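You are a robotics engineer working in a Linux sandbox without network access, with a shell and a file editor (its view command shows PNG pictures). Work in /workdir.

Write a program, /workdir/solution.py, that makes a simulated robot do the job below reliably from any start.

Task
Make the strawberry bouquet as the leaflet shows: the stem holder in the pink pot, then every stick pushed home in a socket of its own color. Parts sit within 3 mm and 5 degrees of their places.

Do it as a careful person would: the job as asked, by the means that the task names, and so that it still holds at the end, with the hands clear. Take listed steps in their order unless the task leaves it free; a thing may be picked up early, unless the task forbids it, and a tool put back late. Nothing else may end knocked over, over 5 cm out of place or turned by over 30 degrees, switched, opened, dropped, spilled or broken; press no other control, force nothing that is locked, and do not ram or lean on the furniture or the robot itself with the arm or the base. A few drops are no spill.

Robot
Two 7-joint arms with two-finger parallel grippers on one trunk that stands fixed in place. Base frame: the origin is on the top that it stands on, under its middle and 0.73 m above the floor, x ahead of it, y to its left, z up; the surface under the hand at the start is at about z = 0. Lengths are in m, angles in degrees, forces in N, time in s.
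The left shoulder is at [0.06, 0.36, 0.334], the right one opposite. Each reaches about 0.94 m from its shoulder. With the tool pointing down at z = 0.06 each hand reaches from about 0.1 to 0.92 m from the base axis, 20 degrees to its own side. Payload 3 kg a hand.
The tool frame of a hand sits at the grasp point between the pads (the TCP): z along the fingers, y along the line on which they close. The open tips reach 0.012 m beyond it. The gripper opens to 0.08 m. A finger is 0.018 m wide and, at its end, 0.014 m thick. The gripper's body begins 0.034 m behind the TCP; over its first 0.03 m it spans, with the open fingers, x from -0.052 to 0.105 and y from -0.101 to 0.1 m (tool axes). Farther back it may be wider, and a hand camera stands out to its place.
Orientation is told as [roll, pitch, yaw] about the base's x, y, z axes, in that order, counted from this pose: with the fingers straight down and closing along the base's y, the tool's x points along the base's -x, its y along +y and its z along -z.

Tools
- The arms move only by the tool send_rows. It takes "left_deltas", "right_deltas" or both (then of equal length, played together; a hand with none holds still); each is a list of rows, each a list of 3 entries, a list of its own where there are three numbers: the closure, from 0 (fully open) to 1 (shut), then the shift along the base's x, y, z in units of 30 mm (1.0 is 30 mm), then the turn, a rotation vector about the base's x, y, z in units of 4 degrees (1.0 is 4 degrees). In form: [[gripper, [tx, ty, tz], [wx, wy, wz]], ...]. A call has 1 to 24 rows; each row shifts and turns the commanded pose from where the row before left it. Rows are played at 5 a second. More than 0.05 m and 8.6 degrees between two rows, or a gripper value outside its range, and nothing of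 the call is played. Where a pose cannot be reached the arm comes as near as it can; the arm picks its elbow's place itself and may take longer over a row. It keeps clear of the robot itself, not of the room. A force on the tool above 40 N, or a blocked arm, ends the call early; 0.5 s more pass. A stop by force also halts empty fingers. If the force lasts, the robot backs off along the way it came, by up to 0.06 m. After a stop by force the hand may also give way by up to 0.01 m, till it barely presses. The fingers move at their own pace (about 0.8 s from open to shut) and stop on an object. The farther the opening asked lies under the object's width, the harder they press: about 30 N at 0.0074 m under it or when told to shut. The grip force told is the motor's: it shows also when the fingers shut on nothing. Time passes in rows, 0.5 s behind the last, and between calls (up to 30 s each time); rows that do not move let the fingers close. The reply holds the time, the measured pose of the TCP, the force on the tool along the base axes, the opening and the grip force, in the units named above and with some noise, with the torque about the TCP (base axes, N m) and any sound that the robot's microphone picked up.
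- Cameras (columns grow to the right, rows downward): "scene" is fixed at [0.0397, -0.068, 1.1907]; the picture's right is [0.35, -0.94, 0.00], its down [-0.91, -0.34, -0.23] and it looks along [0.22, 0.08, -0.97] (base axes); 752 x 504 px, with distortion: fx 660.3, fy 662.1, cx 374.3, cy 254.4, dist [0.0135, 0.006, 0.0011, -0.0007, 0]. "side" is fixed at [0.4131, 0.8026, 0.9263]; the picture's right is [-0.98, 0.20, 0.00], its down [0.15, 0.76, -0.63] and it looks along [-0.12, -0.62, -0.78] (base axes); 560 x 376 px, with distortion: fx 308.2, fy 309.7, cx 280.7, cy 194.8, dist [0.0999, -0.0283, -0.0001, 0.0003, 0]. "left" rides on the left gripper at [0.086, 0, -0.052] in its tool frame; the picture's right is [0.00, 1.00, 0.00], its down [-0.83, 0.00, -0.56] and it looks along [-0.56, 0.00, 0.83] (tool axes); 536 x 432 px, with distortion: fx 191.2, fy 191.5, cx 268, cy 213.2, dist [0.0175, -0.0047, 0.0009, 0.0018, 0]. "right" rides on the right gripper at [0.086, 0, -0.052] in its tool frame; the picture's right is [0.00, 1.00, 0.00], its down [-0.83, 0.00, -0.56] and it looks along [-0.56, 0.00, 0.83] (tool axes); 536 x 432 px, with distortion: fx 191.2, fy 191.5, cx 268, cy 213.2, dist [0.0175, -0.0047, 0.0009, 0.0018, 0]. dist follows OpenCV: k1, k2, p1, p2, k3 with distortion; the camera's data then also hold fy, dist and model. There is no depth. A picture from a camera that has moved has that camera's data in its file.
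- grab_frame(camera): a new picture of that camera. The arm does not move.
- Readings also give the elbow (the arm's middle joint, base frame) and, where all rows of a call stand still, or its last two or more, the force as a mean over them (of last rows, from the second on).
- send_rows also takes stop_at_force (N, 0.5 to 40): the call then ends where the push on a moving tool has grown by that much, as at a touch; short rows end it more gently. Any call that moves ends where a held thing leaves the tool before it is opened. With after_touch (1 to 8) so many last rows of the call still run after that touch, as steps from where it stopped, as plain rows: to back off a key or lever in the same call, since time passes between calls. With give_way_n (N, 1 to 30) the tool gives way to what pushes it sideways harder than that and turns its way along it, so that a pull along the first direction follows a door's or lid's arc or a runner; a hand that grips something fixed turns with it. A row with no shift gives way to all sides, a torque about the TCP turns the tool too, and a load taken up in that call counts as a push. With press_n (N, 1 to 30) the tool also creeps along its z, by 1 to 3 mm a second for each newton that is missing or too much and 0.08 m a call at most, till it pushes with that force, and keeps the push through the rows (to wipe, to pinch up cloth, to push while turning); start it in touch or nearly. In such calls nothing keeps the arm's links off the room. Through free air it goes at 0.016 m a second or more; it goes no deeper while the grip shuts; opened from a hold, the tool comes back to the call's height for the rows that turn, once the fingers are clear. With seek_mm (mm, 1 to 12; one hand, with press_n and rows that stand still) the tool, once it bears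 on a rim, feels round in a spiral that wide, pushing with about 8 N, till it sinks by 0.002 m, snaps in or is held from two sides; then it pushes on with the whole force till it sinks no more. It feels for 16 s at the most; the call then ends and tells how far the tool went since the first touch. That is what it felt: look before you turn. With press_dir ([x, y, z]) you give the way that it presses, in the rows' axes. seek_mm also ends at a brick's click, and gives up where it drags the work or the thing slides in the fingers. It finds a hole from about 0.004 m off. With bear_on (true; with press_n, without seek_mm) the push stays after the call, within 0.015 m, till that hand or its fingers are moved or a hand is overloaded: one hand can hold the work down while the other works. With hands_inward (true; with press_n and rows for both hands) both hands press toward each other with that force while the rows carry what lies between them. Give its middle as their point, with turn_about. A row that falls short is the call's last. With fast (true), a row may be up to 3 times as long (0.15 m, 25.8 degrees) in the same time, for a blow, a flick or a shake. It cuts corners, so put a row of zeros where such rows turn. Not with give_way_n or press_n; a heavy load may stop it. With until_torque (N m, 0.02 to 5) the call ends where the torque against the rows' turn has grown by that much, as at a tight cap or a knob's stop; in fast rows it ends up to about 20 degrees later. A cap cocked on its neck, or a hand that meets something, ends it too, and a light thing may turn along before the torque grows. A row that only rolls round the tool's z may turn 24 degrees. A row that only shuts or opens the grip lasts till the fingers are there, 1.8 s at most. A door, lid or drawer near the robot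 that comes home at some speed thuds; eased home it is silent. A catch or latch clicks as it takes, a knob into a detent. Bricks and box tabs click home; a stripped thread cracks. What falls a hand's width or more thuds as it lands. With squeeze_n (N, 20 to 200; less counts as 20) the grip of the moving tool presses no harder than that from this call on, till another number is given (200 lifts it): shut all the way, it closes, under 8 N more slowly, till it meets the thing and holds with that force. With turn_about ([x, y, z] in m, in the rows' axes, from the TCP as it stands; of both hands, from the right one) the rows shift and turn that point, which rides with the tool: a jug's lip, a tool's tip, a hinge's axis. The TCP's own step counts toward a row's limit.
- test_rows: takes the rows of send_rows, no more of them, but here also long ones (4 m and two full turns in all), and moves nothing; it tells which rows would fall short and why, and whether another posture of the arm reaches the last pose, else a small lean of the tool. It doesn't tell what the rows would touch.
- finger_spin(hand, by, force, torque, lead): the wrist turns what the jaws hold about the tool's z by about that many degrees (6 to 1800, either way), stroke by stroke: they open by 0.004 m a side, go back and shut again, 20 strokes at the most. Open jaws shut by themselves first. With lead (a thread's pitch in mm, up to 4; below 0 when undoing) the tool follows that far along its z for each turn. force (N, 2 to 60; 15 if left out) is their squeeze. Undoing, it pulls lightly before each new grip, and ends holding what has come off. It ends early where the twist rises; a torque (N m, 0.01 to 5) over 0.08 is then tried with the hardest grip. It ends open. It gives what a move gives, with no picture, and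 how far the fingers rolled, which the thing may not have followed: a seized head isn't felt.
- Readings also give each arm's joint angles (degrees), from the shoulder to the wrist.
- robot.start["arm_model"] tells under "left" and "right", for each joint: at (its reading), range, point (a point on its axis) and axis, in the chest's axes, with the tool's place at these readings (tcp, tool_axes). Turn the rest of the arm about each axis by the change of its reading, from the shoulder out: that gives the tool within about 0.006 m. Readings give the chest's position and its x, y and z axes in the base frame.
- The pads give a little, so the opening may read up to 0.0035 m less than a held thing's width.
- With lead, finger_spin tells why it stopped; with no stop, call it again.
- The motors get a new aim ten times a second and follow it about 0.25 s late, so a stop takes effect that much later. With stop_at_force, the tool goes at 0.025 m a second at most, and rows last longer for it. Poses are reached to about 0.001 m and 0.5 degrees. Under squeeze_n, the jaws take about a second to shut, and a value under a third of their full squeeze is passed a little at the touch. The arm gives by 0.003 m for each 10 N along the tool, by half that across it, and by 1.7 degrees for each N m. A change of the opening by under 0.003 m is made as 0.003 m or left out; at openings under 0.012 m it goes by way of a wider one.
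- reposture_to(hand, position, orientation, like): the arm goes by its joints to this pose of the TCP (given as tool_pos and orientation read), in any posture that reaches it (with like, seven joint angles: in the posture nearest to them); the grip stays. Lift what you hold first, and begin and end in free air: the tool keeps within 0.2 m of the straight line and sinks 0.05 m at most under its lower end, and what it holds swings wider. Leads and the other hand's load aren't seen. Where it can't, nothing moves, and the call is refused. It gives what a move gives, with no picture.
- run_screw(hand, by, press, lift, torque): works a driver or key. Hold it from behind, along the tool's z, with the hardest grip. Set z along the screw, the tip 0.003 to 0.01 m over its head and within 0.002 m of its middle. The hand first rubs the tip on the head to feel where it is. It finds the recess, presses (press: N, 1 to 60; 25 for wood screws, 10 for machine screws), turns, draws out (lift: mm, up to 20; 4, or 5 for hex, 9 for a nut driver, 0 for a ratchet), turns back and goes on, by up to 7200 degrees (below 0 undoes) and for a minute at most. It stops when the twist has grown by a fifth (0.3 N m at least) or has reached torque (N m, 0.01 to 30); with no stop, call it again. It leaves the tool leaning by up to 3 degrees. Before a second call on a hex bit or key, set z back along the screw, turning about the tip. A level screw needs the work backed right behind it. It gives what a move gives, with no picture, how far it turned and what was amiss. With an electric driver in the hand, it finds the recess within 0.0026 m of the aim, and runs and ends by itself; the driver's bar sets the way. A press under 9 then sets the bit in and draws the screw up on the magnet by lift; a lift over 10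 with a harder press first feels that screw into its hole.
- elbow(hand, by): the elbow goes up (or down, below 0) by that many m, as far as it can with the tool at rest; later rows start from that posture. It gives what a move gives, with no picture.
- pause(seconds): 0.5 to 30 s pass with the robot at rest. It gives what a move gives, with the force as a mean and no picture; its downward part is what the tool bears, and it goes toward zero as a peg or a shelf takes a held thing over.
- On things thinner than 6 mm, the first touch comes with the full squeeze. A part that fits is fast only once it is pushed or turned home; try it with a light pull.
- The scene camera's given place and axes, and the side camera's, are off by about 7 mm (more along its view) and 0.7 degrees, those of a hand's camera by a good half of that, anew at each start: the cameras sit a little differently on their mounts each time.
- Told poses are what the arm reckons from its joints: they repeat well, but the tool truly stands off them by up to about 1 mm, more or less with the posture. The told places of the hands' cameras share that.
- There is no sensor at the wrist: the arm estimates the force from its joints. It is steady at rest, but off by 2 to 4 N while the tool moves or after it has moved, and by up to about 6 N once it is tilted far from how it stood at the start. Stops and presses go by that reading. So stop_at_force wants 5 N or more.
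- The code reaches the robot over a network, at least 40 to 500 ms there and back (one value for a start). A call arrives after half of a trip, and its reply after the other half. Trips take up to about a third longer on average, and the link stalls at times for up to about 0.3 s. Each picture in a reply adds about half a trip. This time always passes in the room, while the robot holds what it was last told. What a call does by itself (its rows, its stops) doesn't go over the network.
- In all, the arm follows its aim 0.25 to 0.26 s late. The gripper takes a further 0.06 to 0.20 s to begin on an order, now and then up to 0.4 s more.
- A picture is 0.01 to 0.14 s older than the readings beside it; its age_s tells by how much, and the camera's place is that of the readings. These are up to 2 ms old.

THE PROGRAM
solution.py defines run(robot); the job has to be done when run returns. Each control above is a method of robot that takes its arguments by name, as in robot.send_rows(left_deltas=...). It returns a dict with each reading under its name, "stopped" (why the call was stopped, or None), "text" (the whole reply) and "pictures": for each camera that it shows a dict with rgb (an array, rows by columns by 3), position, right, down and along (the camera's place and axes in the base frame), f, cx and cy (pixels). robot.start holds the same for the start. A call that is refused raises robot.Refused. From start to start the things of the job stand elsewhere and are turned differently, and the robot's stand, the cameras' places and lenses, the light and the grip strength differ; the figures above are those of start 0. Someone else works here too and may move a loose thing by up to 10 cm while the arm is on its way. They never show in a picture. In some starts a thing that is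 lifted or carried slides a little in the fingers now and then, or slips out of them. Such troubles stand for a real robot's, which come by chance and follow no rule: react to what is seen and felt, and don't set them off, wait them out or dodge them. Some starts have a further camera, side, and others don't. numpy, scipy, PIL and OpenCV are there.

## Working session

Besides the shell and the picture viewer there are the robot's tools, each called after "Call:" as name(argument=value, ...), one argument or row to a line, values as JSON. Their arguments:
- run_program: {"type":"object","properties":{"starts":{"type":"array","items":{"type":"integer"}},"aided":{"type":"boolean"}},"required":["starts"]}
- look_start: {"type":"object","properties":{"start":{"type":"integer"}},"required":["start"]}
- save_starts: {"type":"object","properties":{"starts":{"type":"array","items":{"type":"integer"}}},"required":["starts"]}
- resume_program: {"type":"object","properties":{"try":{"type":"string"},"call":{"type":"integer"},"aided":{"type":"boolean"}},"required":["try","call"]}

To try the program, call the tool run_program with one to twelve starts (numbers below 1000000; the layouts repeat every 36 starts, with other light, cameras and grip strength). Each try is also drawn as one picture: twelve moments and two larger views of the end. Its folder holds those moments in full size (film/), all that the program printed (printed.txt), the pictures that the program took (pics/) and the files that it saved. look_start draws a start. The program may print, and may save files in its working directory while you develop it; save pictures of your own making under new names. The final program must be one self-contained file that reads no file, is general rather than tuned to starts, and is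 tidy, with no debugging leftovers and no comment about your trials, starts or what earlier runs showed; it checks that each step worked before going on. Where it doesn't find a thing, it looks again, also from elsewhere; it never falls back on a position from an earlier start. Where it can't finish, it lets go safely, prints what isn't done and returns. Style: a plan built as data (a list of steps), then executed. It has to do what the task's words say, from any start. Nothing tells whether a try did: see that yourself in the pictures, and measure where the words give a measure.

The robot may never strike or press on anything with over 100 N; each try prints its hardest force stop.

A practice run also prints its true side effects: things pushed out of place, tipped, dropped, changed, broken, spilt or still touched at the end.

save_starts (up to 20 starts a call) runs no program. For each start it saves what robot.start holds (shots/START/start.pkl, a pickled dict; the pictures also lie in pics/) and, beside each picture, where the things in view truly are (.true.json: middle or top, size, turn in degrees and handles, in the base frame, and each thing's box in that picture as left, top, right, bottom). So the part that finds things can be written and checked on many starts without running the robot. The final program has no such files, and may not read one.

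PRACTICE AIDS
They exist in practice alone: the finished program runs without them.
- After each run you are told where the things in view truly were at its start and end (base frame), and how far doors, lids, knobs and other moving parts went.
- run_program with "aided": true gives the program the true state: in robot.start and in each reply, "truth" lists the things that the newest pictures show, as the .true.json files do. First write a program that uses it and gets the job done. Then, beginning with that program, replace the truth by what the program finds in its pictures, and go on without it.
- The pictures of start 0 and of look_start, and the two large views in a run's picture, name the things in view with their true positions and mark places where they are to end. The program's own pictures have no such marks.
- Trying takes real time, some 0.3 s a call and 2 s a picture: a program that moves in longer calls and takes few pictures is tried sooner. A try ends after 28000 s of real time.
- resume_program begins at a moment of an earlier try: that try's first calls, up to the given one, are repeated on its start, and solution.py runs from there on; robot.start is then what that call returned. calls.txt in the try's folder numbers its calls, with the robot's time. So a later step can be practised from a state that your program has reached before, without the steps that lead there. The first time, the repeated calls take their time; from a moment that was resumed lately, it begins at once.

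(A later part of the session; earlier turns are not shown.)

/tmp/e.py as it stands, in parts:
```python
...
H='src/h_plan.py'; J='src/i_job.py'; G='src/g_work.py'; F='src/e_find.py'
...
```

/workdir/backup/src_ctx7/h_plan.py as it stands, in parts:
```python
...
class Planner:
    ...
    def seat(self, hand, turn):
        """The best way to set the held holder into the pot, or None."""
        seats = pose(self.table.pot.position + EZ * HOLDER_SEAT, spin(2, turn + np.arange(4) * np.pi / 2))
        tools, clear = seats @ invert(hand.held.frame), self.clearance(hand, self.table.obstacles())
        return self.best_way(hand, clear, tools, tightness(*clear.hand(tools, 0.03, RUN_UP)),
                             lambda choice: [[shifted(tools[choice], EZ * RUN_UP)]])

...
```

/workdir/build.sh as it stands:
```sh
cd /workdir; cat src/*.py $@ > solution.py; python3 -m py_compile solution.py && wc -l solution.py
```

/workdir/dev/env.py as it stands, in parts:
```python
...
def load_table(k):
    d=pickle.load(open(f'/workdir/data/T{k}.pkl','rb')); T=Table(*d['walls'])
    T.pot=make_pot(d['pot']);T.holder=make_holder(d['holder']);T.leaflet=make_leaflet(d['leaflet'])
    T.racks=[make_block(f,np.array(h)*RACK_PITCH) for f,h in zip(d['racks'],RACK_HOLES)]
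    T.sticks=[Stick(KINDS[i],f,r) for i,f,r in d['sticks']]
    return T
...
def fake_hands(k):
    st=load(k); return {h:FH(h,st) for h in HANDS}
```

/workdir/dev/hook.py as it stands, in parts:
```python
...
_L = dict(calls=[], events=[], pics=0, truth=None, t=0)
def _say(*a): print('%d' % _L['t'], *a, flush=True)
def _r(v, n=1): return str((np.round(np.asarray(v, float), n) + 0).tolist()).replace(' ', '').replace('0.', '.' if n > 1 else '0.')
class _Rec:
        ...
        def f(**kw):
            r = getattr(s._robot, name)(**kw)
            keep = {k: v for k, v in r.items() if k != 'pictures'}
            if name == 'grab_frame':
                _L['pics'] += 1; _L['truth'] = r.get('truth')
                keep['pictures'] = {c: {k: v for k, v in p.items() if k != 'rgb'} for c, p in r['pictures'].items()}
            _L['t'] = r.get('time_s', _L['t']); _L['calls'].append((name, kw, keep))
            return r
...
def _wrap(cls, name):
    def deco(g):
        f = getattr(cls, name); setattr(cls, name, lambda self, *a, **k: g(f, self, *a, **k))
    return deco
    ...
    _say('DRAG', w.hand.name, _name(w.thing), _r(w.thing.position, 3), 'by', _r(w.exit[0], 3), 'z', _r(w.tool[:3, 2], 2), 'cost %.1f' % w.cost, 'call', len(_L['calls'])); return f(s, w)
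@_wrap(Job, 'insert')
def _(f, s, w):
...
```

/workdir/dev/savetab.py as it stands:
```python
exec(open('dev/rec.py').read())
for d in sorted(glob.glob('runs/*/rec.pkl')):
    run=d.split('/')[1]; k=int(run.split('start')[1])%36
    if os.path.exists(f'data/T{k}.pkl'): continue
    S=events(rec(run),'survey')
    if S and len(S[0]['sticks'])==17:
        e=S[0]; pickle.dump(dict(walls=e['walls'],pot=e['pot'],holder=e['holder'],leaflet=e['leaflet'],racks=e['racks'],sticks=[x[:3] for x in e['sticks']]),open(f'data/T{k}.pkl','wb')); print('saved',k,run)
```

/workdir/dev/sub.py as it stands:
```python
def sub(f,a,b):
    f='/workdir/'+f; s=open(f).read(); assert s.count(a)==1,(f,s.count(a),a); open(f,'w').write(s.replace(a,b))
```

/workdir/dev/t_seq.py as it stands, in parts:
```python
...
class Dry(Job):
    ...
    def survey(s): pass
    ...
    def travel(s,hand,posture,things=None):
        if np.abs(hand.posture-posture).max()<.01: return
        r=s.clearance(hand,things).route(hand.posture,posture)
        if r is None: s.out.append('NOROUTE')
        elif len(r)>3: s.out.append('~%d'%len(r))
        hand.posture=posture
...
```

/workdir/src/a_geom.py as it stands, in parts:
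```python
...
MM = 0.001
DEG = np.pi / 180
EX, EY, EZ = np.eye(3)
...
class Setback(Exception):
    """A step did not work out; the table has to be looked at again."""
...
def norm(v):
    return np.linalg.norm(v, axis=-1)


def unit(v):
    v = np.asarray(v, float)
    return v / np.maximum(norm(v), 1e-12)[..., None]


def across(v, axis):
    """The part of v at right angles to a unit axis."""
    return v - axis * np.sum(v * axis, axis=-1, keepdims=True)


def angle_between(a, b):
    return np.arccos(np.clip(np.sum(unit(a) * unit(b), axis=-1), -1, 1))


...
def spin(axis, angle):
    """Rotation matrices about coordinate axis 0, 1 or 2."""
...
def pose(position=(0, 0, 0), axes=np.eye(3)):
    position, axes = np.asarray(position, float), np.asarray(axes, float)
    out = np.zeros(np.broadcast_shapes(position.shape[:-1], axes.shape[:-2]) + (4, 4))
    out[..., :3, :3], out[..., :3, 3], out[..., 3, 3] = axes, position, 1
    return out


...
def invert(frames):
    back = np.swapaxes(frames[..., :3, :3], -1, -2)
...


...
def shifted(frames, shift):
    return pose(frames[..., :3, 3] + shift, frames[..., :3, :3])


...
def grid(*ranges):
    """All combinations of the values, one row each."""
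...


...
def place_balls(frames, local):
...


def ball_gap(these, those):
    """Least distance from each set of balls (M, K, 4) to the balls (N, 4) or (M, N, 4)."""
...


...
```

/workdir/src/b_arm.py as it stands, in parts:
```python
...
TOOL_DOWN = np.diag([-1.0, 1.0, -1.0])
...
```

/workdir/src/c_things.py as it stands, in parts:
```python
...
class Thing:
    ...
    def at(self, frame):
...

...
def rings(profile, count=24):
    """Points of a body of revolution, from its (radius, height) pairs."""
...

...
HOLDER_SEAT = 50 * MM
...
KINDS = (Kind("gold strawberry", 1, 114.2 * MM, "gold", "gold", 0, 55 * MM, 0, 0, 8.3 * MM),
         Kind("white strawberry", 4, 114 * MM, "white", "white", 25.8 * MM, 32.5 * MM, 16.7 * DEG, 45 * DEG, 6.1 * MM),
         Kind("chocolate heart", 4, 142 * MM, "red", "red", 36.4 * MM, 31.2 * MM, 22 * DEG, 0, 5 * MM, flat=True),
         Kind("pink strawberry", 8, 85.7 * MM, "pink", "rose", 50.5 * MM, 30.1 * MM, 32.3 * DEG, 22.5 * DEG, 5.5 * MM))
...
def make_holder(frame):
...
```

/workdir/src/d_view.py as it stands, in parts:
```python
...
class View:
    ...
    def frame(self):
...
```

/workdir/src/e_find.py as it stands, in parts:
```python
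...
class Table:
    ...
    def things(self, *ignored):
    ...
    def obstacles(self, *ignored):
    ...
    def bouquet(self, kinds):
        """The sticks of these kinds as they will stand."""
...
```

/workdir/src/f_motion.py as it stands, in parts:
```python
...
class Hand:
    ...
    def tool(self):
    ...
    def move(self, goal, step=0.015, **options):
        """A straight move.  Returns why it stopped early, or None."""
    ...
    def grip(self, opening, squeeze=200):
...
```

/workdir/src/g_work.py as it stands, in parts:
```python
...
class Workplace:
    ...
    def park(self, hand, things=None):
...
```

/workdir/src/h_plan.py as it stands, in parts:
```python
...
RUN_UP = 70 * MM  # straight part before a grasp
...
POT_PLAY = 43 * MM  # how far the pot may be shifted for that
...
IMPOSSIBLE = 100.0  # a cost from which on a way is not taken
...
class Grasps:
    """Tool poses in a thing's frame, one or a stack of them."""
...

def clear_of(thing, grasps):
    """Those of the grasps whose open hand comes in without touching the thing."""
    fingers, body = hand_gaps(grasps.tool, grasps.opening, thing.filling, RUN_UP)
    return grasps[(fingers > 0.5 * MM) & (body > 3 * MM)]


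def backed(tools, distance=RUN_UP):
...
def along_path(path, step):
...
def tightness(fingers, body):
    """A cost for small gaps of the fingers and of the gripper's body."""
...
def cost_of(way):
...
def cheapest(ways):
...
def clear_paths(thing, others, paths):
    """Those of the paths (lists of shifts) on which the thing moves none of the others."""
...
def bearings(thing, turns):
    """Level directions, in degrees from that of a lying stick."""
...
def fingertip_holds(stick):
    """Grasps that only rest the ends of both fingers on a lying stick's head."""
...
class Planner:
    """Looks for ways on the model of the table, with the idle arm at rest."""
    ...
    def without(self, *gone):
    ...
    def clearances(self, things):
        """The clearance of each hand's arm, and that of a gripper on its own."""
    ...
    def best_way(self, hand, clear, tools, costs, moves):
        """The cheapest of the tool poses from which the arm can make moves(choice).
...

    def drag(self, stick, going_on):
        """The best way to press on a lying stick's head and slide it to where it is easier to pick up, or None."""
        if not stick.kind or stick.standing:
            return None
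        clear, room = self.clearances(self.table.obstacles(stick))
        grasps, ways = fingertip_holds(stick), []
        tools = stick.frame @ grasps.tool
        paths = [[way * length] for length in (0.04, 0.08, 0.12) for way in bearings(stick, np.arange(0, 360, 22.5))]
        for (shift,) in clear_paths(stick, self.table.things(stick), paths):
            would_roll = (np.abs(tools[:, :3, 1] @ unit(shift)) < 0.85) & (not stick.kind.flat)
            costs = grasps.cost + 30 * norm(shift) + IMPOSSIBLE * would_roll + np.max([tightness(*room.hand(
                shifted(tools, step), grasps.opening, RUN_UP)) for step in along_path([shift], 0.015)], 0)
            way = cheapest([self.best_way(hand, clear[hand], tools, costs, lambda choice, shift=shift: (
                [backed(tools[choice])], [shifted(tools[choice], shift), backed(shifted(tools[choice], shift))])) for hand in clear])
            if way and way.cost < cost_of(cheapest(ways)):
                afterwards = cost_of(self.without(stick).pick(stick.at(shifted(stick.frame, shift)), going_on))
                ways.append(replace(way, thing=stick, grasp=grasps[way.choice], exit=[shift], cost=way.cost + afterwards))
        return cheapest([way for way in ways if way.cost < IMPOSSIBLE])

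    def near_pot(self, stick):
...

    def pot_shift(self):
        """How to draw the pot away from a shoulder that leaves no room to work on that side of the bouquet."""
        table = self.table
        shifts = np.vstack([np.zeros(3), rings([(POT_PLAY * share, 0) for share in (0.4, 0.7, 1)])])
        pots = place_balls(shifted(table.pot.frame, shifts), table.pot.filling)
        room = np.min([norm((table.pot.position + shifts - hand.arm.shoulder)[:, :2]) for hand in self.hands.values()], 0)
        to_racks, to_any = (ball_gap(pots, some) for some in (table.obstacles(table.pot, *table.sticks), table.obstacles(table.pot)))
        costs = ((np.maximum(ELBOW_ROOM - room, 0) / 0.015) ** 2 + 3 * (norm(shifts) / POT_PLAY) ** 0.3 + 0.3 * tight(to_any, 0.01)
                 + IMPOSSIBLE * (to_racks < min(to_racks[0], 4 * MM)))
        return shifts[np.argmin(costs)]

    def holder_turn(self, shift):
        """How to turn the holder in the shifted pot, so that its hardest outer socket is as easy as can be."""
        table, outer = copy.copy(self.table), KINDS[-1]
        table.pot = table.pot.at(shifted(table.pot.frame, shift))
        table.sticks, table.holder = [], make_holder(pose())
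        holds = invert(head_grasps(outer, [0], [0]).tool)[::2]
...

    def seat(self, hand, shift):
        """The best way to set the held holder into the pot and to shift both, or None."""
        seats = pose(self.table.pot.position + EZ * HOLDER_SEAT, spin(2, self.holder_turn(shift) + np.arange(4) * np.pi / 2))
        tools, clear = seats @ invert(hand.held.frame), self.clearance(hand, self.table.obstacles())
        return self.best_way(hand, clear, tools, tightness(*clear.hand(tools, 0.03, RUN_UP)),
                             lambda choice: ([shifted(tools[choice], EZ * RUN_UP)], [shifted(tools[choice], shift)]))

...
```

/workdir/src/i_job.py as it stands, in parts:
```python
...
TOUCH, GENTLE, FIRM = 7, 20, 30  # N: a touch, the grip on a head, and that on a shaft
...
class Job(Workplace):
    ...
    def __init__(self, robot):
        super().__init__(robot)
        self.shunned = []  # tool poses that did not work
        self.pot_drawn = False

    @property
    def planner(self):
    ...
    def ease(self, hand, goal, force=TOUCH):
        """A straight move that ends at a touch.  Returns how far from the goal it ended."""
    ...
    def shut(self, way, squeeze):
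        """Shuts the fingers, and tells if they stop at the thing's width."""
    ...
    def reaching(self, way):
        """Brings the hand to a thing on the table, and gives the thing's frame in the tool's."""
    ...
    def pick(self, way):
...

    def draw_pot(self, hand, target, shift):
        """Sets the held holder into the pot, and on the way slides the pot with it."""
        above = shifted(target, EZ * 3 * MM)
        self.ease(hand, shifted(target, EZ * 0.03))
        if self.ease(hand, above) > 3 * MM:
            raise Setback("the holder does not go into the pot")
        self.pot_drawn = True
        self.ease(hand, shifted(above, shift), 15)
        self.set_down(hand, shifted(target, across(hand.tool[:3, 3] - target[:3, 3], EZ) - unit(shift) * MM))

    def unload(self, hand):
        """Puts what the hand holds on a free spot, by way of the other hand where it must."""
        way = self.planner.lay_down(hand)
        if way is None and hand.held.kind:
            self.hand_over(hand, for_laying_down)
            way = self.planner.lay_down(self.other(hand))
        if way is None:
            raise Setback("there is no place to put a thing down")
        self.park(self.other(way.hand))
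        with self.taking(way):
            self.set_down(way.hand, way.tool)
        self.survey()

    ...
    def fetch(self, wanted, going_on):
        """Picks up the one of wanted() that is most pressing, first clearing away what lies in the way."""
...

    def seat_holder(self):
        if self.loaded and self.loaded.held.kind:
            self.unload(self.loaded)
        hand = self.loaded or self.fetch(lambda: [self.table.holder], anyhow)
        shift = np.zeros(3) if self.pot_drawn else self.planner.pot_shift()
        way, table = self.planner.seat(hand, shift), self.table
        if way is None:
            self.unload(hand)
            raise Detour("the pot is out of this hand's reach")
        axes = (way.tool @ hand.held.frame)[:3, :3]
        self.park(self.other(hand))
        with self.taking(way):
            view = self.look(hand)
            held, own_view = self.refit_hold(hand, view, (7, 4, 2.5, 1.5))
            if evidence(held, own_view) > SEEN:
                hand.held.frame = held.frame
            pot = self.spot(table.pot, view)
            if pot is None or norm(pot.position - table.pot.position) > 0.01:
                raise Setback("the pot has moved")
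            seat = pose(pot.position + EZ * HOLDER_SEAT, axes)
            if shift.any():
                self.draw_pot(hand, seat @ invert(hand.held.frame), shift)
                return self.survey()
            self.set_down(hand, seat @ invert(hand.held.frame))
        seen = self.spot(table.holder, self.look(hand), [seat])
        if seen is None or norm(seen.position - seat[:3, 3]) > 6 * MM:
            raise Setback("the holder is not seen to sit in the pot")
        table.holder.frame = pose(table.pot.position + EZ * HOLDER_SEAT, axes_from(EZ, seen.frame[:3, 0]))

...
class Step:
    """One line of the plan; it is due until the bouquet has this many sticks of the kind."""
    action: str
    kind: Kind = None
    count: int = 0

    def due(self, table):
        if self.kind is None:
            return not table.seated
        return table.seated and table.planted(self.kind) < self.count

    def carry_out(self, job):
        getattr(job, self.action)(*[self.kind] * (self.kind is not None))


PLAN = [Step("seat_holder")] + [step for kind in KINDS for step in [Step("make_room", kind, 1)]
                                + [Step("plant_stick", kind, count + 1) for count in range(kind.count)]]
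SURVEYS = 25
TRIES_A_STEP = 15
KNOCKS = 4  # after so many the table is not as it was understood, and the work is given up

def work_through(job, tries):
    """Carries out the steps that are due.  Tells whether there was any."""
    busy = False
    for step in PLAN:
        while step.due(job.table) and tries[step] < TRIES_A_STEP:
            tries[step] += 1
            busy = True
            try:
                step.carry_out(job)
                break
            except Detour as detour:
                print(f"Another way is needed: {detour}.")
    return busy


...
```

View /workdir/v/a.png

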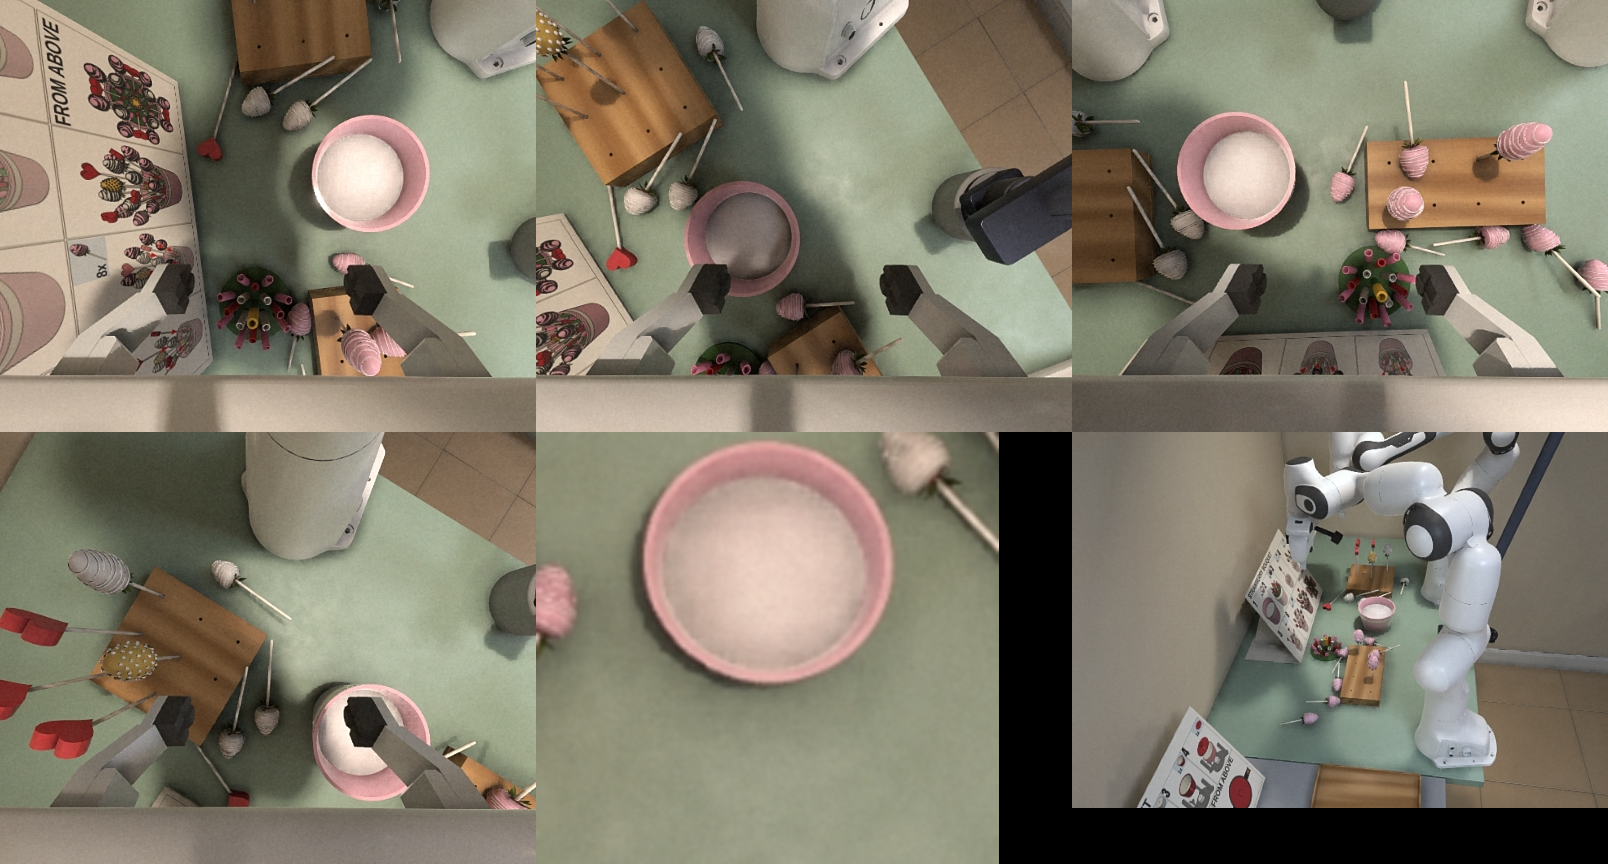

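```bash
cd /workdir && rm -rf backup/src_ctx10 && cp -r src backup/src_ctx10
python3 - <<'E'
exec(open('dev/sub.py').read())
sub('src/h_plan.py','''def clear_of(thing, grasps):''','''def wall_grasps():
    """From above, with the pot's wall between the pads."""
    turns, sides = grid(np.arange(0, 360, 15), [0, 180]).T * DEG
    tools = pose(axes=spin(2, turns)) @ pose(np.array([0, 62.5, 66]) * MM, spin(0, -10 * DEG) @ spin(2, sides) @ TOOL_DOWN)
    return Grasps(tools, *np.outer([5 * MM, 24 * MM, 0], np.ones(len(tools))), np.zeros((len(tools), 7)))


def clear_of(thing, grasps):''')
sub('src/h_plan.py','''    def drag(self, stick, going_on):
        """The best way to press on a lying stick's head and slide it to where it is easier to pick up, or None."""
        if not stick.kind or stick.standing:
            return None
        clear, room = self.clearances(self.table.obstacles(stick))
        grasps, ways = fingertip_holds(stick), []
        tools = stick.frame @ grasps.tool
        paths = [[way * length] for length in (0.04, 0.08, 0.12) for way in bearings(stick, np.arange(0, 360, 22.5))]
        for (shift,) in clear_paths(stick, self.table.things(stick), paths):
            would_roll = (np.abs(tools[:, :3, 1] @ unit(shift)) < 0.85) & (not stick.kind.flat)
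            costs = grasps.cost + 30 * norm(shift) + IMPOSSIBLE * would_roll + np.max([tightness(*room.hand(
                shifted(tools, step), grasps.opening, RUN_UP)) for step in along_path([shift], 0.015)], 0)
            way = cheapest([self.best_way(hand, clear[hand], tools, costs, lambda choice, shift=shift: (
                [backed(tools[choice])], [shifted(tools[choice], shift), backed(shifted(tools[choice], shift))])) for hand in clear])
            if way and way.cost < cost_of(cheapest(ways)):
                afterwards = cost_of(self.without(stick).pick(stick.at(shifted(stick.frame, shift)), going_on))
                ways.append(replace(way, thing=stick, grasp=grasps[way.choice], exit=[shift], cost=way.cost + afterwards))
        return cheapest([way for way in ways if way.cost < IMPOSSIBLE])
''','''    def slide(self, thing, grasps, costs, shift):
        """The best way to shift the thing along the table with one of the grasps, or None."""
        clear, room = self.clearances(self.table.obstacles(thing))
        tools = thing.frame @ grasps.tool
        ends = shifted(tools, shift)
        costs = costs + np.max([tightness(*room.hand(shifted(tools, step), grasps.opening, RUN_UP))
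                                for step in along_path([shift], 0.015)], 0)
        way = cheapest([self.best_way(hand, clear[hand], tools, costs, lambda choice: (
            [backed(tools[choice])], [ends[choice], backed(ends[choice])])) for hand in clear])
        return way and replace(way, thing=thing, grasp=grasps[way.choice], exit=[shift])

    def drag(self, stick, going_on):
        """The best way to press on a lying stick's head and slide it to where it is easier to pick up, or None."""
        if not stick.kind or stick.standing:
            return None
        grasps, ways = fingertip_holds(stick), []
        paths = [[way * length] for length in (0.04, 0.08, 0.12) for way in bearings(stick, np.arange(0, 360, 22.5))]
        for (shift,) in clear_paths(stick, self.table.things(stick), paths):
            would_roll = (np.abs((stick.frame @ grasps.tool)[:, :3, 1] @ unit(shift)) < 0.85) & (not stick.kind.flat)
            way = self.slide(stick, grasps, grasps.cost + 30 * norm(shift) + IMPOSSIBLE * would_roll, shift)
            if cost_of(way) < cost_of(cheapest(ways)):
                way.cost += cost_of(self.without(stick).pick(stick.at(shifted(stick.frame, shift)), going_on))
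                ways.append(way)
        return cheapest([way for way in ways if way.cost < IMPOSSIBLE])
''')
sub('src/h_plan.py','''    def pot_shift(self):
        """How to draw the pot away from a shoulder that leaves no room to work on that side of the bouquet."""
        table = self.table
        shifts = np.vstack([np.zeros(3), rings([(POT_PLAY * share, 0) for share in (0.4, 0.7, 1)])])
''','''    def draw_pot(self, play):
        """The way to draw the pot from a shoulder that leaves no room to work on that side of the bouquet, or None."""
        table, grasps = self.table, wall_grasps()
        shifts = np.vstack([np.zeros(3), rings([(play * share, 0) for share in (0.4, 0.7, 1)])])
''')
sub('src/h_plan.py','''        return shifts[np.argmin(costs)]

    def holder_turn(self, shift):
        """How to turn the holder in the shifted pot, so that its hardest outer socket is as easy as can be."""
        table, outer = copy.copy(self.table), KINDS[-1]
        table.pot = table.pot.at(shifted(table.pot.frame, shift))
''','''        shift, sides = shifts[np.argmin(costs)], grasps.tool[:, :3, 3] * [1, 1, 0] @ table.pot.frame[:3, :3].T
        return self.slide(table.pot, grasps, 4 * angle_between(sides, shift), shift) if shift.any() else None

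    def holder_turn(self):
        """How to turn the holder in the pot, so that its hardest outer socket is as easy as can be."""
        table, outer = copy.copy(self.table), KINDS[-1]
''')
sub('src/h_plan.py','''    def seat(self, hand, shift):
        """The best way to set the held holder into the pot and to shift both, or None."""
        seats = pose(self.table.pot.position + EZ * HOLDER_SEAT, spin(2, self.holder_turn(shift) + np.arange(4) * np.pi / 2))''','''    def seat(self, hand):
        """The best way to set the held holder into the pot, or None."""
        seats = pose(self.table.pot.position + EZ * HOLDER_SEAT, spin(2, self.holder_turn() + np.arange(4) * np.pi / 2))''')
sub('src/h_plan.py','''lambda choice: ([shifted(tools[choice], EZ * RUN_UP)], [shifted(tools[choice], shift)]))''','''lambda choice: [[shifted(tools[choice], EZ * RUN_UP)]])''')
sub('src/i_job.py','''        self.pot_drawn = False
''','''        self.pot_play = POT_PLAY  # how far the pot may still be drawn
''')
s=open('src/i_job.py').read()
a=s.index('    def draw_pot(self, hand, target, shift):'); b=s.index('    def unload(self, hand):')
s=s[:a]+s[b:]
open('src/i_job.py','w').write(s)
sub('src/i_job.py','''    def seat_holder(self):
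''','''    def draw_pot(self):
        """Where the pot stands too near a shoulder, takes it by its wall and draws it a little farther off."""
        way = None if self.loaded else self.planner.draw_pot(self.pot_play)
        if way is None:
            return
        hand = way.hand
        with self.reaching(way):
            start = hand.tool
            try:
                if not self.shut(way, FIRM):
                    raise Setback(f"the {hand.name} hand did not get hold of the pot")
                self.ease(hand, shifted(start, EZ * 3 * MM), 20)
                self.ease(hand, shifted(start, EZ * 3 * MM + way.exit[0]), 20)
                self.pot_play -= min(norm(hand.tool[:2, 3] - start[:2, 3]), self.pot_play)
                self.ease(hand, shifted(hand.tool, -EZ * 3 * MM))
            finally:
                hand.grip(way.grasp.opening)
        hand.move(backed(hand.tool), step=0.01, stop_at_force=20)
        self.survey()

    def seat_holder(self):
''')
sub('src/i_job.py','''        shift = np.zeros(3) if self.pot_drawn else self.planner.pot_shift()
        way, table = self.planner.seat(hand, shift), self.table
''','''        way, table = self.planner.seat(hand), self.table
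''')
sub('src/i_job.py','''            if shift.any():
                self.draw_pot(hand, seat @ invert(hand.held.frame), shift)
                return self.survey()
''','')
sub('src/i_job.py','''    count: int = 0

''','''    count: int = 0
    tries: int = 15

''')
sub('src/i_job.py','''PLAN = [Step("seat_holder")] + [step for kind in KINDS for step in [Step("make_room", kind, 1)]
                                + [Step("plant_stick", kind, count + 1) for count in range(kind.count)]]
SURVEYS = 25
TRIES_A_STEP = 15
''','''PLAN = [Step("draw_pot", tries=4), Step("seat_holder")] + [
    step for kind in KINDS
    for step in [Step("make_room", kind, 1)] + [Step("plant_stick", kind, count + 1) for count in range(kind.count)]]
SURVEYS = 25
''')
sub('src/i_job.py','tries[step] < TRIES_A_STEP','tries[step] < step.tries')
E
grep -n "pot_shift\|holder_turn\|\.seat(\|draw_pot" dev/*.py | cut -c1-160; cat dev/t_seq.py | head -60; grep -n "def angle_between" -A4 src/a_geom.py
```

```text
dev/t_seq.py:46:        h=s.fetch(lambda:[s.table.holder],anyhow); sh=s.planner.pot_shift(); w=s.planner.seat(h,sh); s.travel(h,w.posture); s.table.pot.frame=sh
dev/t_sock.py:12:    P=Planner(T,H,[]); turn=P.holder_turn(); t=copy.copy(T); t.holder=make_holder(pose(T.pot.position+EZ*HOLDER_SEAT,spin(2,turn))); t.sticks=[
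dev/t_sock3.py:4:    T.pot.frame=pose([x,y,0]); P=Planner(T,H,[]); turn=P.holder_turn(); t=copy.copy(T); t.holder=make_holder(pose(T.pot.position+EZ*HOLDER_SEAT
exec(open('/workdir/dev/env.py').read())
# plays the whole plan on the fitted models, with perfect execution
def desc(w): return '%s%s%d(%.1f)'%(w.hand.name[0],'H' if w.grasp.on_head else 'S',round(w.grasp.settings[1]/DEG),w.cost)
class Dry(Job):
    def __init__(s,k):
        s.table=load_table(k); s.hands=fake_hands(k); s.shunned=[]; s.out=[]; s.route_fail=0; s.views={}
    def survey(s): pass
    def clearance(s,hand,things=None):
        o=s.other(hand); b=o.arm.balls(o.posture,o.opening)
        if o.held: b=np.vstack([b,place_balls(o.arm.tool(o.posture),o.held.balls())])
        return Clearance(hand.arm,s.table,s.table.obstacles() if things is None else things,hand.opening,b,hand.held and hand.held.balls())
    def travel(s,hand,posture,things=None):
        if np.abs(hand.posture-posture).max()<.01: return
        r=s.clearance(hand,things).route(hand.posture,posture)
        if r is None: s.out.append('NOROUTE')
        elif len(r)>3: s.out.append('~%d'%len(r))
        hand.posture=posture
    def go(s,hand,*goals):
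        t=hand.arm.follow(hand.posture,*goals)
        if t is None: s.out.append('NOFOLLOW'); i,q=hand.arm.solve(goals[-1]); hand.posture=q[np.argmin(norm(q-hand.posture))]
        else: hand.posture=t[-1]
    def take(s,w,thing):
        w.hand.held=Stick(thing.kind,invert(w.grasp.tool)) if thing.kind else make_holder(invert(w.grasp.tool)); w.hand.opening=float(w.grasp.width)
    def pick(s,w):
        s.park(s.other(w.hand)); w.hand.opening=min(w.hand.opening,float(w.grasp.opening)); s.travel(w.hand,w.posture); s.go(w.hand,w.tool,*shifted(w.tool,np.array(w.exit)))
        s.take(w,w.thing); s.table.remove(w.thing); s.out.append('| '+(w.thing.kind.colour[0] if w.thing.kind else 'holder')+':'+desc(w)+'*'*(len(w.exit)>1))
    def hand_over(s,giver,going_on):
        ws=s.planner.hand_over(giver,going_on)
        if not ws: raise Setback('no meeting')
        t=s.other(giver); s.park(t); s.travel(giver,ws[0].posture); s.travel(t,ws[1].posture); s.go(t,ws[1].tool); s.take(ws[1],giver.held); giver.held=None; giver.opening+=.014
        s.go(giver,backed(ws[0].tool)); s.park(giver); s.out.append('>'+desc(ws[1]))
    def insert(s,w):
        h=w.hand; s.park(s.other(h)); out=s.table.home(w.socket)[:3,2]; hi=s.farther(h,w.posture,out*.03); s.travel(h,w.posture if hi is None else hi); s.go(h,w.tool,backed(w.tool,BACK_OFF))
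        s.table.sticks.append(Stick(h.held.kind,w.tool@h.held.frame,socket=w.socket)); h.held=None; h.opening+=.01; s.out.append('%d(%.1f)%s'%(w.socket,w.cost,'_'*(hi is None))); return True
    def drag(s,w):
        s.park(s.other(w.hand)); w.hand.opening=float(w.grasp.opening); s.travel(w.hand,w.posture); e=shifted(w.tool,w.exit[0]); s.go(w.hand,w.tool,e,backed(e)); s.park(w.hand)
        w.thing.frame=shifted(w.thing.frame,w.exit[0]); s.out.append('DRAG%s%s(%.1f)'%(w.thing.kind.colour,np.round(w.exit[0][:2],2),w.cost))
    def measure_hold(s,h): pass
    def unload(s,h):
        w=s.planner.lay_down(h)
        if not w and h.held.kind: s.hand_over(h,for_laying_down); h=s.other(h); w=s.planner.lay_down(h)
        if not w: raise Setback('NOLAY')
        s.park(s.other(h))
        s.travel(h,w.posture); s.table.sticks.append(Stick(h.held.kind,w.tool@h.held.frame)); s.out.append('LAY%s(%.1f)'%(np.round(w.tool[:2,3],2),w.cost)); h.held=None; return True
    def seat_holder(s):
        h=s.fetch(lambda:[s.table.holder],anyhow); sh=s.planner.pot_shift(); w=s.planner.seat(h,sh); s.travel(h,w.posture); s.table.pot.frame=shifted(s.table.pot.frame,sh); s.sh=sh
        s.table.holder=make_holder(shifted(w.tool@h.held.frame,sh)); h.held=None
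if __name__=='__main__':
  for k in map(int,sys.argv[1:]):
    j=Dry(k); t=time.time()
    for step in PLAN:
        try:
            if step.due(j.table): step.carry_out(j)
        except Setback as e:
            j.out.append('!!! '+str(e))
            for h in j.hands.values(): h.held=None
        except Exception as e: import traceback; print(k,traceback.format_exc()[-500:]); break
    import re
    open(f'/tmp/seq{k}.txt','w').write(' '.join(j.out)); o=' '.join(j.out); c=[float(x) for x in re.findall(r'\((-?[\d.]+)\)',o)]
    print(k,'%.0fs'%(time.time()-t),'shift',(j.sh[:2]*1e3).round(),'handovers',o.count('>'),'lays',o.count('LAY'),'drags',o.count('DRAG'),'noroute',o.count('NOROUTE'),'nofollow',o.count('NOFOLLOW'),'worst',sorted(c)[-3:],[x for x in j.out if '!!!' in x],flush=True)
56:def angle_between(a, b):
57-    return np.arccos(np.clip(np.sum(unit(a) * unit(b), axis=-1), -1, 1))
58-
59-
60-def heading(azimuth, elevation=0.0):
```

```bash
cd /workdir && python3 - <<'E'
exec(open('dev/sub.py').read())
sub('dev/t_seq.py','''        h=s.fetch(lambda:[s.table.holder],anyhow); sh=s.planner.pot_shift(); w=s.planner.seat(h,sh); s.travel(h,w.posture); s.table.pot.frame=shifted(s.table.pot.frame,sh); s.sh=sh
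        s.table.holder=make_holder(shifted(w.tool@h.held.frame,sh)); h.held=None''','''        h=s.fetch(lambda:[s.table.holder],anyhow); w=s.planner.seat(h); s.travel(h,w.posture)
        s.table.holder=make_holder(w.tool@h.held.frame); h.held=None
    def draw_pot(s):
        w=s.planner.draw_pot(POT_PLAY); s.sh=w.exit[0] if w else np.zeros(3)
        if w: s.travel(w.hand,w.posture); s.park(w.hand); s.table.pot.frame=shifted(s.table.pot.frame,s.sh)''')
sub('dev/hook.py','''@_wrap(Job, 'insert')''','''@_wrap(Planner, 'draw_pot')
def _(f, s, *a):
    w = f(s, *a)
    if w: _say('DRAW', w.hand.name, _r(w.thing.position, 3), 'by', _r(w.exit[0], 3), 'at', _r(w.tool[:3, 3] - w.thing.position, 3), 'cost %.1f' % w.cost, 'call', len(_L['calls']))
    return w
@_wrap(Job, 'insert')''')
E
python3 dev/savetab.py 2>&1 | tail -3; bash build.sh dev/hook.py; cat > dev/t_pot.py <<'E'
exec(open('/workdir/dev/env.py').read())
import glob
for k in range(36):
    if not glob.glob(f'/workdir/data/T{k}.pkl'): print(k,'none'); continue
    T=load_table(k); H=fake_hands(k); P=Planner(T,H,[]); t=time.time(); w=P.draw_pot(POT_PLAY)
    room=lambda p:min(norm((p-h.arm.shoulder)[:2]) for h in H.values())
    if w:
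        pots=place_balls(shifted(T.pot.frame,np.array([0*w.exit[0],w.exit[0]])),T.pot.filling)
        print(k,w.hand.name,(w.exit[0]*1e3).round(),'room %.3f->%.3f'%(room(T.pot.position),room(T.pot.position+w.exit[0])),'ang %.0f'%(angle_between(across(w.tool[:3,3]-T.pot.position,EZ),w.exit[0])/DEG),'cost %.1f'%w.cost,'gap',(ball_gap(pots,T.obstacles(T.pot))*1e3).round(),'%.1fs'%(time.time()-t))
    elif room(T.pot.position)<.38: print(k,'no draw, room %.3f'%room(T.pot.position))
E
python3 dev/t_pot.py
```

```text
saved 34 031_start70
saved 35 031_start71
saved 25 031_start97
2625 solution.py
2 right [30. 30.  0.] room 0.319->0.362 ang 1 cost 0.2 gap [44. 15.] 0.5s
5 right [37. 22.  0.] room 0.335->0.378 ang 0 cost 1.0 gap [19. 20.] 0.5s
8 left [29. -8.  0.] room 0.355->0.380 ang 0 cost 0.1 gap [29. 21.] 0.7s
9 left [ 22. -37.   0.] room 0.318->0.361 ang 1 cost 0.4 gap [29. -1.] 0.5s
10 right [26. 15.  0.] room 0.357->0.384 ang 0 cost 0.1 gap [ 2. 28.] 0.5s
11 no draw, room 0.372
21 no draw, room 0.374
22 no draw, room 0.366
23 right [37. 22.  0.] room 0.329->0.371 ang 3 cost 0.3 gap [27. 27.] 0.4s
25 right [37. 22.  0.] room 0.340->0.382 ang 0 cost 0.2 gap [35. 20.] 0.5s
28 right [30. 30.  0.] room 0.311->0.354 ang 1 cost 0.1 gap [16. 38.] 0.4s
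33 no draw, room 0.378
34 no draw, room 0.369
```

```bash
cd /workdir && cat > dev/only_pot.py <<'E'
PLAN = PLAN[:2]
E
bash build.sh dev/hook.py dev/only_pot.py
```

```text
2626 solution.py
```

Call:
run_program(
  starts=[110,9,28,8],
  aided=true,
)

```text
start 110: the program ran to its end; ended at 322 s after 220 calls; force stops 0; side effects: none; picture: runs/032_start110/film.png
truly, at the start (base frame, m): pink pot middle [0.286, -0.135, 0.038], turned -77.0 degrees; stem holder middle [0.443, 0.029, 0.028], turned -100.0 degrees; gold strawberry skewer middle [0.329, -0.39, 0.077], turned 121.0 degrees; white strawberry skewer middle [0.201, -0.353, 0.022], turned 20.0 degrees; white strawberry skewer middle [0.306, -0.259, 0.022], turned 144.0 degrees; white strawberry skewer middle [0.272, -0.451, 0.077], turned -60.0 degrees; white strawberry skewer middle [0.36, -0.279, 0.022], turned 134.0 degrees; pink strawberry skewer middle [0.469, 0.35, 0.012], turned -57.0 degrees; pink strawberry skewer middle [0.27, 0.169, 0.063], turned -98.0 degrees; pink strawberry skewer middle [0.244, 0.071, 0.056], turned 86.0 degrees; pink strawberry skewer middle [0.389, 0.083, 0.012], turned -3.0 degrees; pink strawberry skewer middle [0.408, 0.281, 0.026], turned -79.0 degrees; pink strawberry skewer middle [0.381, 0.166, 0.019], turned -175.0 degrees; pink strawberry skewer middle [0.27, -0.002, 0.019], turned 64.0 degrees; pink strawberry skewer middle [0.33, 0.049, 0.063], turned -115.0 degrees; chocolate heart pick middle [0.331, -0.448, 0.084], turned 92.0 degrees
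truly, at the end (base frame, m): pink pot middle [0.32, -0.101, 0.038], turned -78.0 degrees; stem holder middle [0.32, -0.1, 0.078], turned -135.0 degrees; gold strawberry skewer middle [0.329, -0.39, 0.077], turned 121.0 degrees; white strawberry skewer middle [0.201, -0.353, 0.022], turned 20.0 degrees; white strawberry skewer middle [0.306, -0.259, 0.022], turned 144.0 degrees; white strawberry skewer middle [0.272, -0.451, 0.077], turned -60.0 degrees; white strawberry skewer middle [0.36, -0.279, 0.022], turned 134.0 degrees; pink strawberry skewer middle [0.469, 0.35, 0.012], turned -57.0 degrees; pink strawberry skewer middle [0.27, 0.169, 0.063], turned -98.0 degrees; pink strawberry skewer middle [0.244, 0.071, 0.056], turned 86.0 degrees; pink strawberry skewer middle [0.389, 0.083, 0.012], turned -3.0 degrees; pink strawberry skewer middle [0.408, 0.281, 0.026], turned -79.0 degrees; pink strawberry skewer middle [0.381, 0.166, 0.019], turned -175.0 degrees; pink strawberry skewer middle [0.27, -0.002, 0.019], turned 64.0 degrees; pink strawberry skewer middle [0.33, 0.049, 0.063], turned -115.0 degrees; chocolate heart pick middle [0.331, -0.448, 0.084], turned 92.0 degrees
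Setback: the right hand did not get hold.
Setback: the next thing is out of reach.
Not done: 1 of the sockets for a gold strawberry are empty.
Not done: 4 of the sockets for a white strawberry are empty.
Not done: 4 of the sockets for a chocolate heart are empty.
Not done: 8 of the sockets for a pink strawberry are empty.
t 322 cpu 57 calls 220 pics 76

start 9: the program ran to its end; ended at 256 s after 138 calls; force stops 0; side effects: none; picture: runs/032_start9/film.png
truly, at the start (base frame, m): pink pot middle [0.252, 0.106, 0.038], turned -153.0 degrees; stem holder middle [0.445, 0.188, 0.028], turned -101.0 degrees; gold strawberry skewer middle [0.33, 0.051, 0.015], turned -14.0 degrees; white strawberry skewer middle [0.184, -0.055, 0.022], turned -51.0 degrees; white strawberry skewer middle [0.188, -0.161, 0.022], turned 12.0 degrees; white strawberry skewer middle [0.408, -0.086, 0.027], turned 91.0 degrees; white strawberry skewer middle [0.33, -0.129, 0.077], turned 124.0 degrees; pink strawberry skewer middle [0.272, 0.431, 0.063], turned -114.0 degrees; pink strawberry skewer middle [0.272, 0.371, 0.063], turned -98.0 degrees; pink strawberry skewer middle [0.272, 0.309, 0.063], turned 148.0 degrees; pink strawberry skewer middle [0.272, 0.249, 0.063], turned -6.0 degrees; pink strawberry skewer middle [0.33, 0.476, 0.023], turned -91.0 degrees; pink strawberry skewer middle [0.383, 0.335, 0.023], turned 161.0 degrees; pink strawberry skewer middle [0.33, 0.311, 0.063], turned -84.0 degrees; pink strawberry skewer middle [0.332, 0.251, 0.063], turned -115.0 degrees; chocolate heart pick middle [0.331, -0.251, 0.084], turned 92.0 degrees
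truly, at the end (base frame, m): pink pot middle [0.275, 0.064, 0.038], turned -152.0 degrees; stem holder middle [0.276, 0.064, 0.078], turned -128.0 degrees; gold strawberry skewer middle [0.332, 0.05, 0.015], turned -15.0 degrees; white strawberry skewer middle [0.184, -0.055, 0.022], turned -51.0 degrees; white strawberry skewer middle [0.188, -0.161, 0.022], turned 12.0 degrees; white strawberry skewer middle [0.408, -0.086, 0.027], turned 91.0 degrees; white strawberry skewer middle [0.33, -0.129, 0.077], turned 124.0 degrees; pink strawberry skewer middle [0.272, 0.431, 0.063], turned -114.0 degrees; pink strawberry skewer middle [0.272, 0.371, 0.063], turned -98.0 degrees; pink strawberry skewer middle [0.272, 0.309, 0.063], turned 148.0 degrees; pink strawberry skewer middle [0.272, 0.249, 0.063], turned -6.0 degrees; pink strawberry skewer middle [0.33, 0.476, 0.023], turned -91.0 degrees; pink strawberry skewer middle [0.383, 0.335, 0.023], turned 161.0 degrees; pink strawberry skewer middle [0.33, 0.311, 0.063], turned -84.0 degrees; pink strawberry skewer middle [0.332, 0.251, 0.063], turned -115.0 degrees; chocolate heart pick middle [0.331, -0.251, 0.084], turned 92.0 degrees
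Not done: 1 of the sockets for a gold strawberry are empty.
Not done: 4 of the sockets for a white strawberry are empty.
Not done: 4 of the sockets for a chocolate heart are empty.
Not done: 8 of the sockets for a pink strawberry are empty.
t 256 cpu 33 calls 138 pics 46

start 28: the program ran to its end; ended at 293 s after 178 calls; force stops 0; side effects: none; picture: runs/032_start28/film.png
truly, at the start (base frame, m): pink pot middle [0.272, -0.133, 0.038], turned -144.0 degrees; stem holder middle [0.443, -0.033, 0.028], turned 169.0 degrees; gold strawberry skewer middle [0.212, -0.383, 0.02], turned 172.0 degrees; white strawberry skewer middle [0.27, -0.33, 0.077], turned 175.0 degrees; white strawberry skewer middle [0.27, -0.391, 0.077], turned 18.0 degrees; white strawberry skewer middle [0.272, -0.451, 0.077], turned -60.0 degrees; white strawberry skewer middle [0.306, -0.247, 0.022], turned -64.0 degrees; pink strawberry skewer middle [0.144, 0.197, 0.026], turned 144.0 degrees; pink strawberry skewer middle [0.273, 0.172, 0.063], turned -100.0 degrees; pink strawberry skewer middle [0.301, 0.1, 0.059], turned -170.0 degrees; pink strawberry skewer middle [0.27, 0.049, 0.063], turned -6.0 degrees; pink strawberry skewer middle [0.524, 0.465, 0.012], turned -17.0 degrees; pink strawberry skewer middle [0.33, 0.169, 0.063], turned -129.0 degrees; pink strawberry skewer middle [0.332, 0.111, 0.063], turned -83.0 degrees; pink strawberry skewer middle [0.318, 0.002, 0.023], turned 91.0 degrees; chocolate heart pick middle [0.214, -0.271, 0.006], turned 152.0 degrees
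truly, at the end (base frame, m): pink pot middle [0.195, -0.072, 0.038], turned -147.0 degrees; stem holder middle [0.195, -0.073, 0.078], turned 89.0 degrees; gold strawberry skewer middle [0.212, -0.383, 0.02], turned 172.0 degrees; white strawberry skewer middle [0.27, -0.33, 0.077], turned 175.0 degrees; white strawberry skewer middle [0.27, -0.391, 0.077], turned 18.0 degrees; white strawberry skewer middle [0.272, -0.451, 0.077], turned -60.0 degrees; white strawberry skewer middle [0.306, -0.247, 0.022], turned -64.0 degrees; pink strawberry skewer middle [0.144, 0.197, 0.026], turned 144.0 degrees; pink strawberry skewer middle [0.273, 0.172, 0.063], turned -100.0 degrees; pink strawberry skewer middle [0.301, 0.1, 0.059], turned -170.0 degrees; pink strawberry skewer middle [0.27, 0.049, 0.063], turned -6.0 degrees; pink strawberry skewer middle [0.524, 0.465, 0.012], turned -17.0 degrees; pink strawberry skewer middle [0.33, 0.169, 0.063], turned -129.0 degrees; pink strawberry skewer middle [0.332, 0.111, 0.063], turned -83.0 degrees; pink strawberry skewer middle [0.318, 0.002, 0.023], turned 91.0 degrees; chocolate heart pick middle [0.214, -0.271, 0.006], turned 152.0 degrees
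Setback: a thing is not where it was seen.
Not done: 1 of the sockets for a gold strawberry are empty.
Not done: 4 of the sockets for a white strawberry are empty.
Not done: 4 of the sockets for a chocolate heart are empty.
Not done: 8 of the sockets for a pink strawberry are empty.
t 293 cpu 43 calls 178 pics 61

start 8: the program ran to its end; ended at 287 s after 188 calls; force stops 0; side effects: none; picture: runs/032_start8/film.png
truly, at the start (base frame, m): pink pot middle [0.284, 0.084, 0.038], turned -84.0 degrees; stem holder middle [0.441, 0.218, 0.028], turned -91.0 degrees; gold strawberry skewer middle [0.508, 0.151, 0.02], turned 8.0 degrees; white strawberry skewer middle [0.12, -0.131, 0.022], turned -129.0 degrees; white strawberry skewer middle [0.27, -0.191, 0.077], turned 18.0 degrees; white strawberry skewer middle [0.272, -0.251, 0.077], turned -60.0 degrees; white strawberry skewer middle [0.241, -0.045, 0.022], turned -31.0 degrees; pink strawberry skewer middle [0.259, 0.462, 0.031], turned 135.0 degrees; pink strawberry skewer middle [0.272, 0.371, 0.063], turned -98.0 degrees; pink strawberry skewer middle [0.27, 0.311, 0.063], turned 148.0 degrees; pink strawberry skewer middle [0.27, 0.249, 0.063], turned -6.0 degrees; pink strawberry skewer middle [0.33, 0.431, 0.063], turned 131.0 degrees; pink strawberry skewer middle [0.33, 0.369, 0.063], turned -129.0 degrees; pink strawberry skewer middle [0.262, 0.189, 0.023], turned -99.0 degrees; pink strawberry skewer middle [0.386, 0.248, 0.021], turned -21.0 degrees; chocolate heart pick middle [0.331, -0.248, 0.084], turned 92.0 degrees
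truly, at the end (base frame, m): pink pot middle [0.318, 0.074, 0.038], turned -84.0 degrees; stem holder middle [0.317, 0.073, 0.078], turned -143.0 degrees; gold strawberry skewer middle [0.508, 0.151, 0.02], turned 8.0 degrees; white strawberry skewer middle [0.12, -0.131, 0.022], turned -129.0 degrees; white strawberry skewer middle [0.27, -0.191, 0.077], turned 18.0 degrees; white strawberry skewer middle [0.272, -0.251, 0.077], turned -60.0 degrees; white strawberry skewer middle [0.241, -0.045, 0.022], turned -31.0 degrees; pink strawberry skewer middle [0.259, 0.462, 0.031], turned 135.0 degrees; pink strawberry skewer middle [0.272, 0.371, 0.063], turned -98.0 degrees; pink strawberry skewer middle [0.27, 0.311, 0.063], turned 148.0 degrees; pink strawberry skewer middle [0.27, 0.249, 0.063], turned -6.0 degrees; pink strawberry skewer middle [0.33, 0.431, 0.063], turned 131.0 degrees; pink strawberry skewer middle [0.33, 0.369, 0.063], turned -129.0 degrees; pink strawberry skewer middle [0.262, 0.189, 0.023], turned -99.0 degrees; pink strawberry skewer middle [0.386, 0.248, 0.021], turned -21.0 degrees; chocolate heart pick middle [0.331, -0.248, 0.084], turned 92.0 degrees
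Setback: the left hand has lost its load.
Not done: 1 of the sockets for a gold strawberry are empty.
Not done: 4 of the sockets for a white strawberry are empty.
Not done: 4 of the sockets for a chocolate heart are empty.
Not done: 8 of the sockets for a pink strawberry are empty.
t 287 cpu 46 calls 188 pics 61
```

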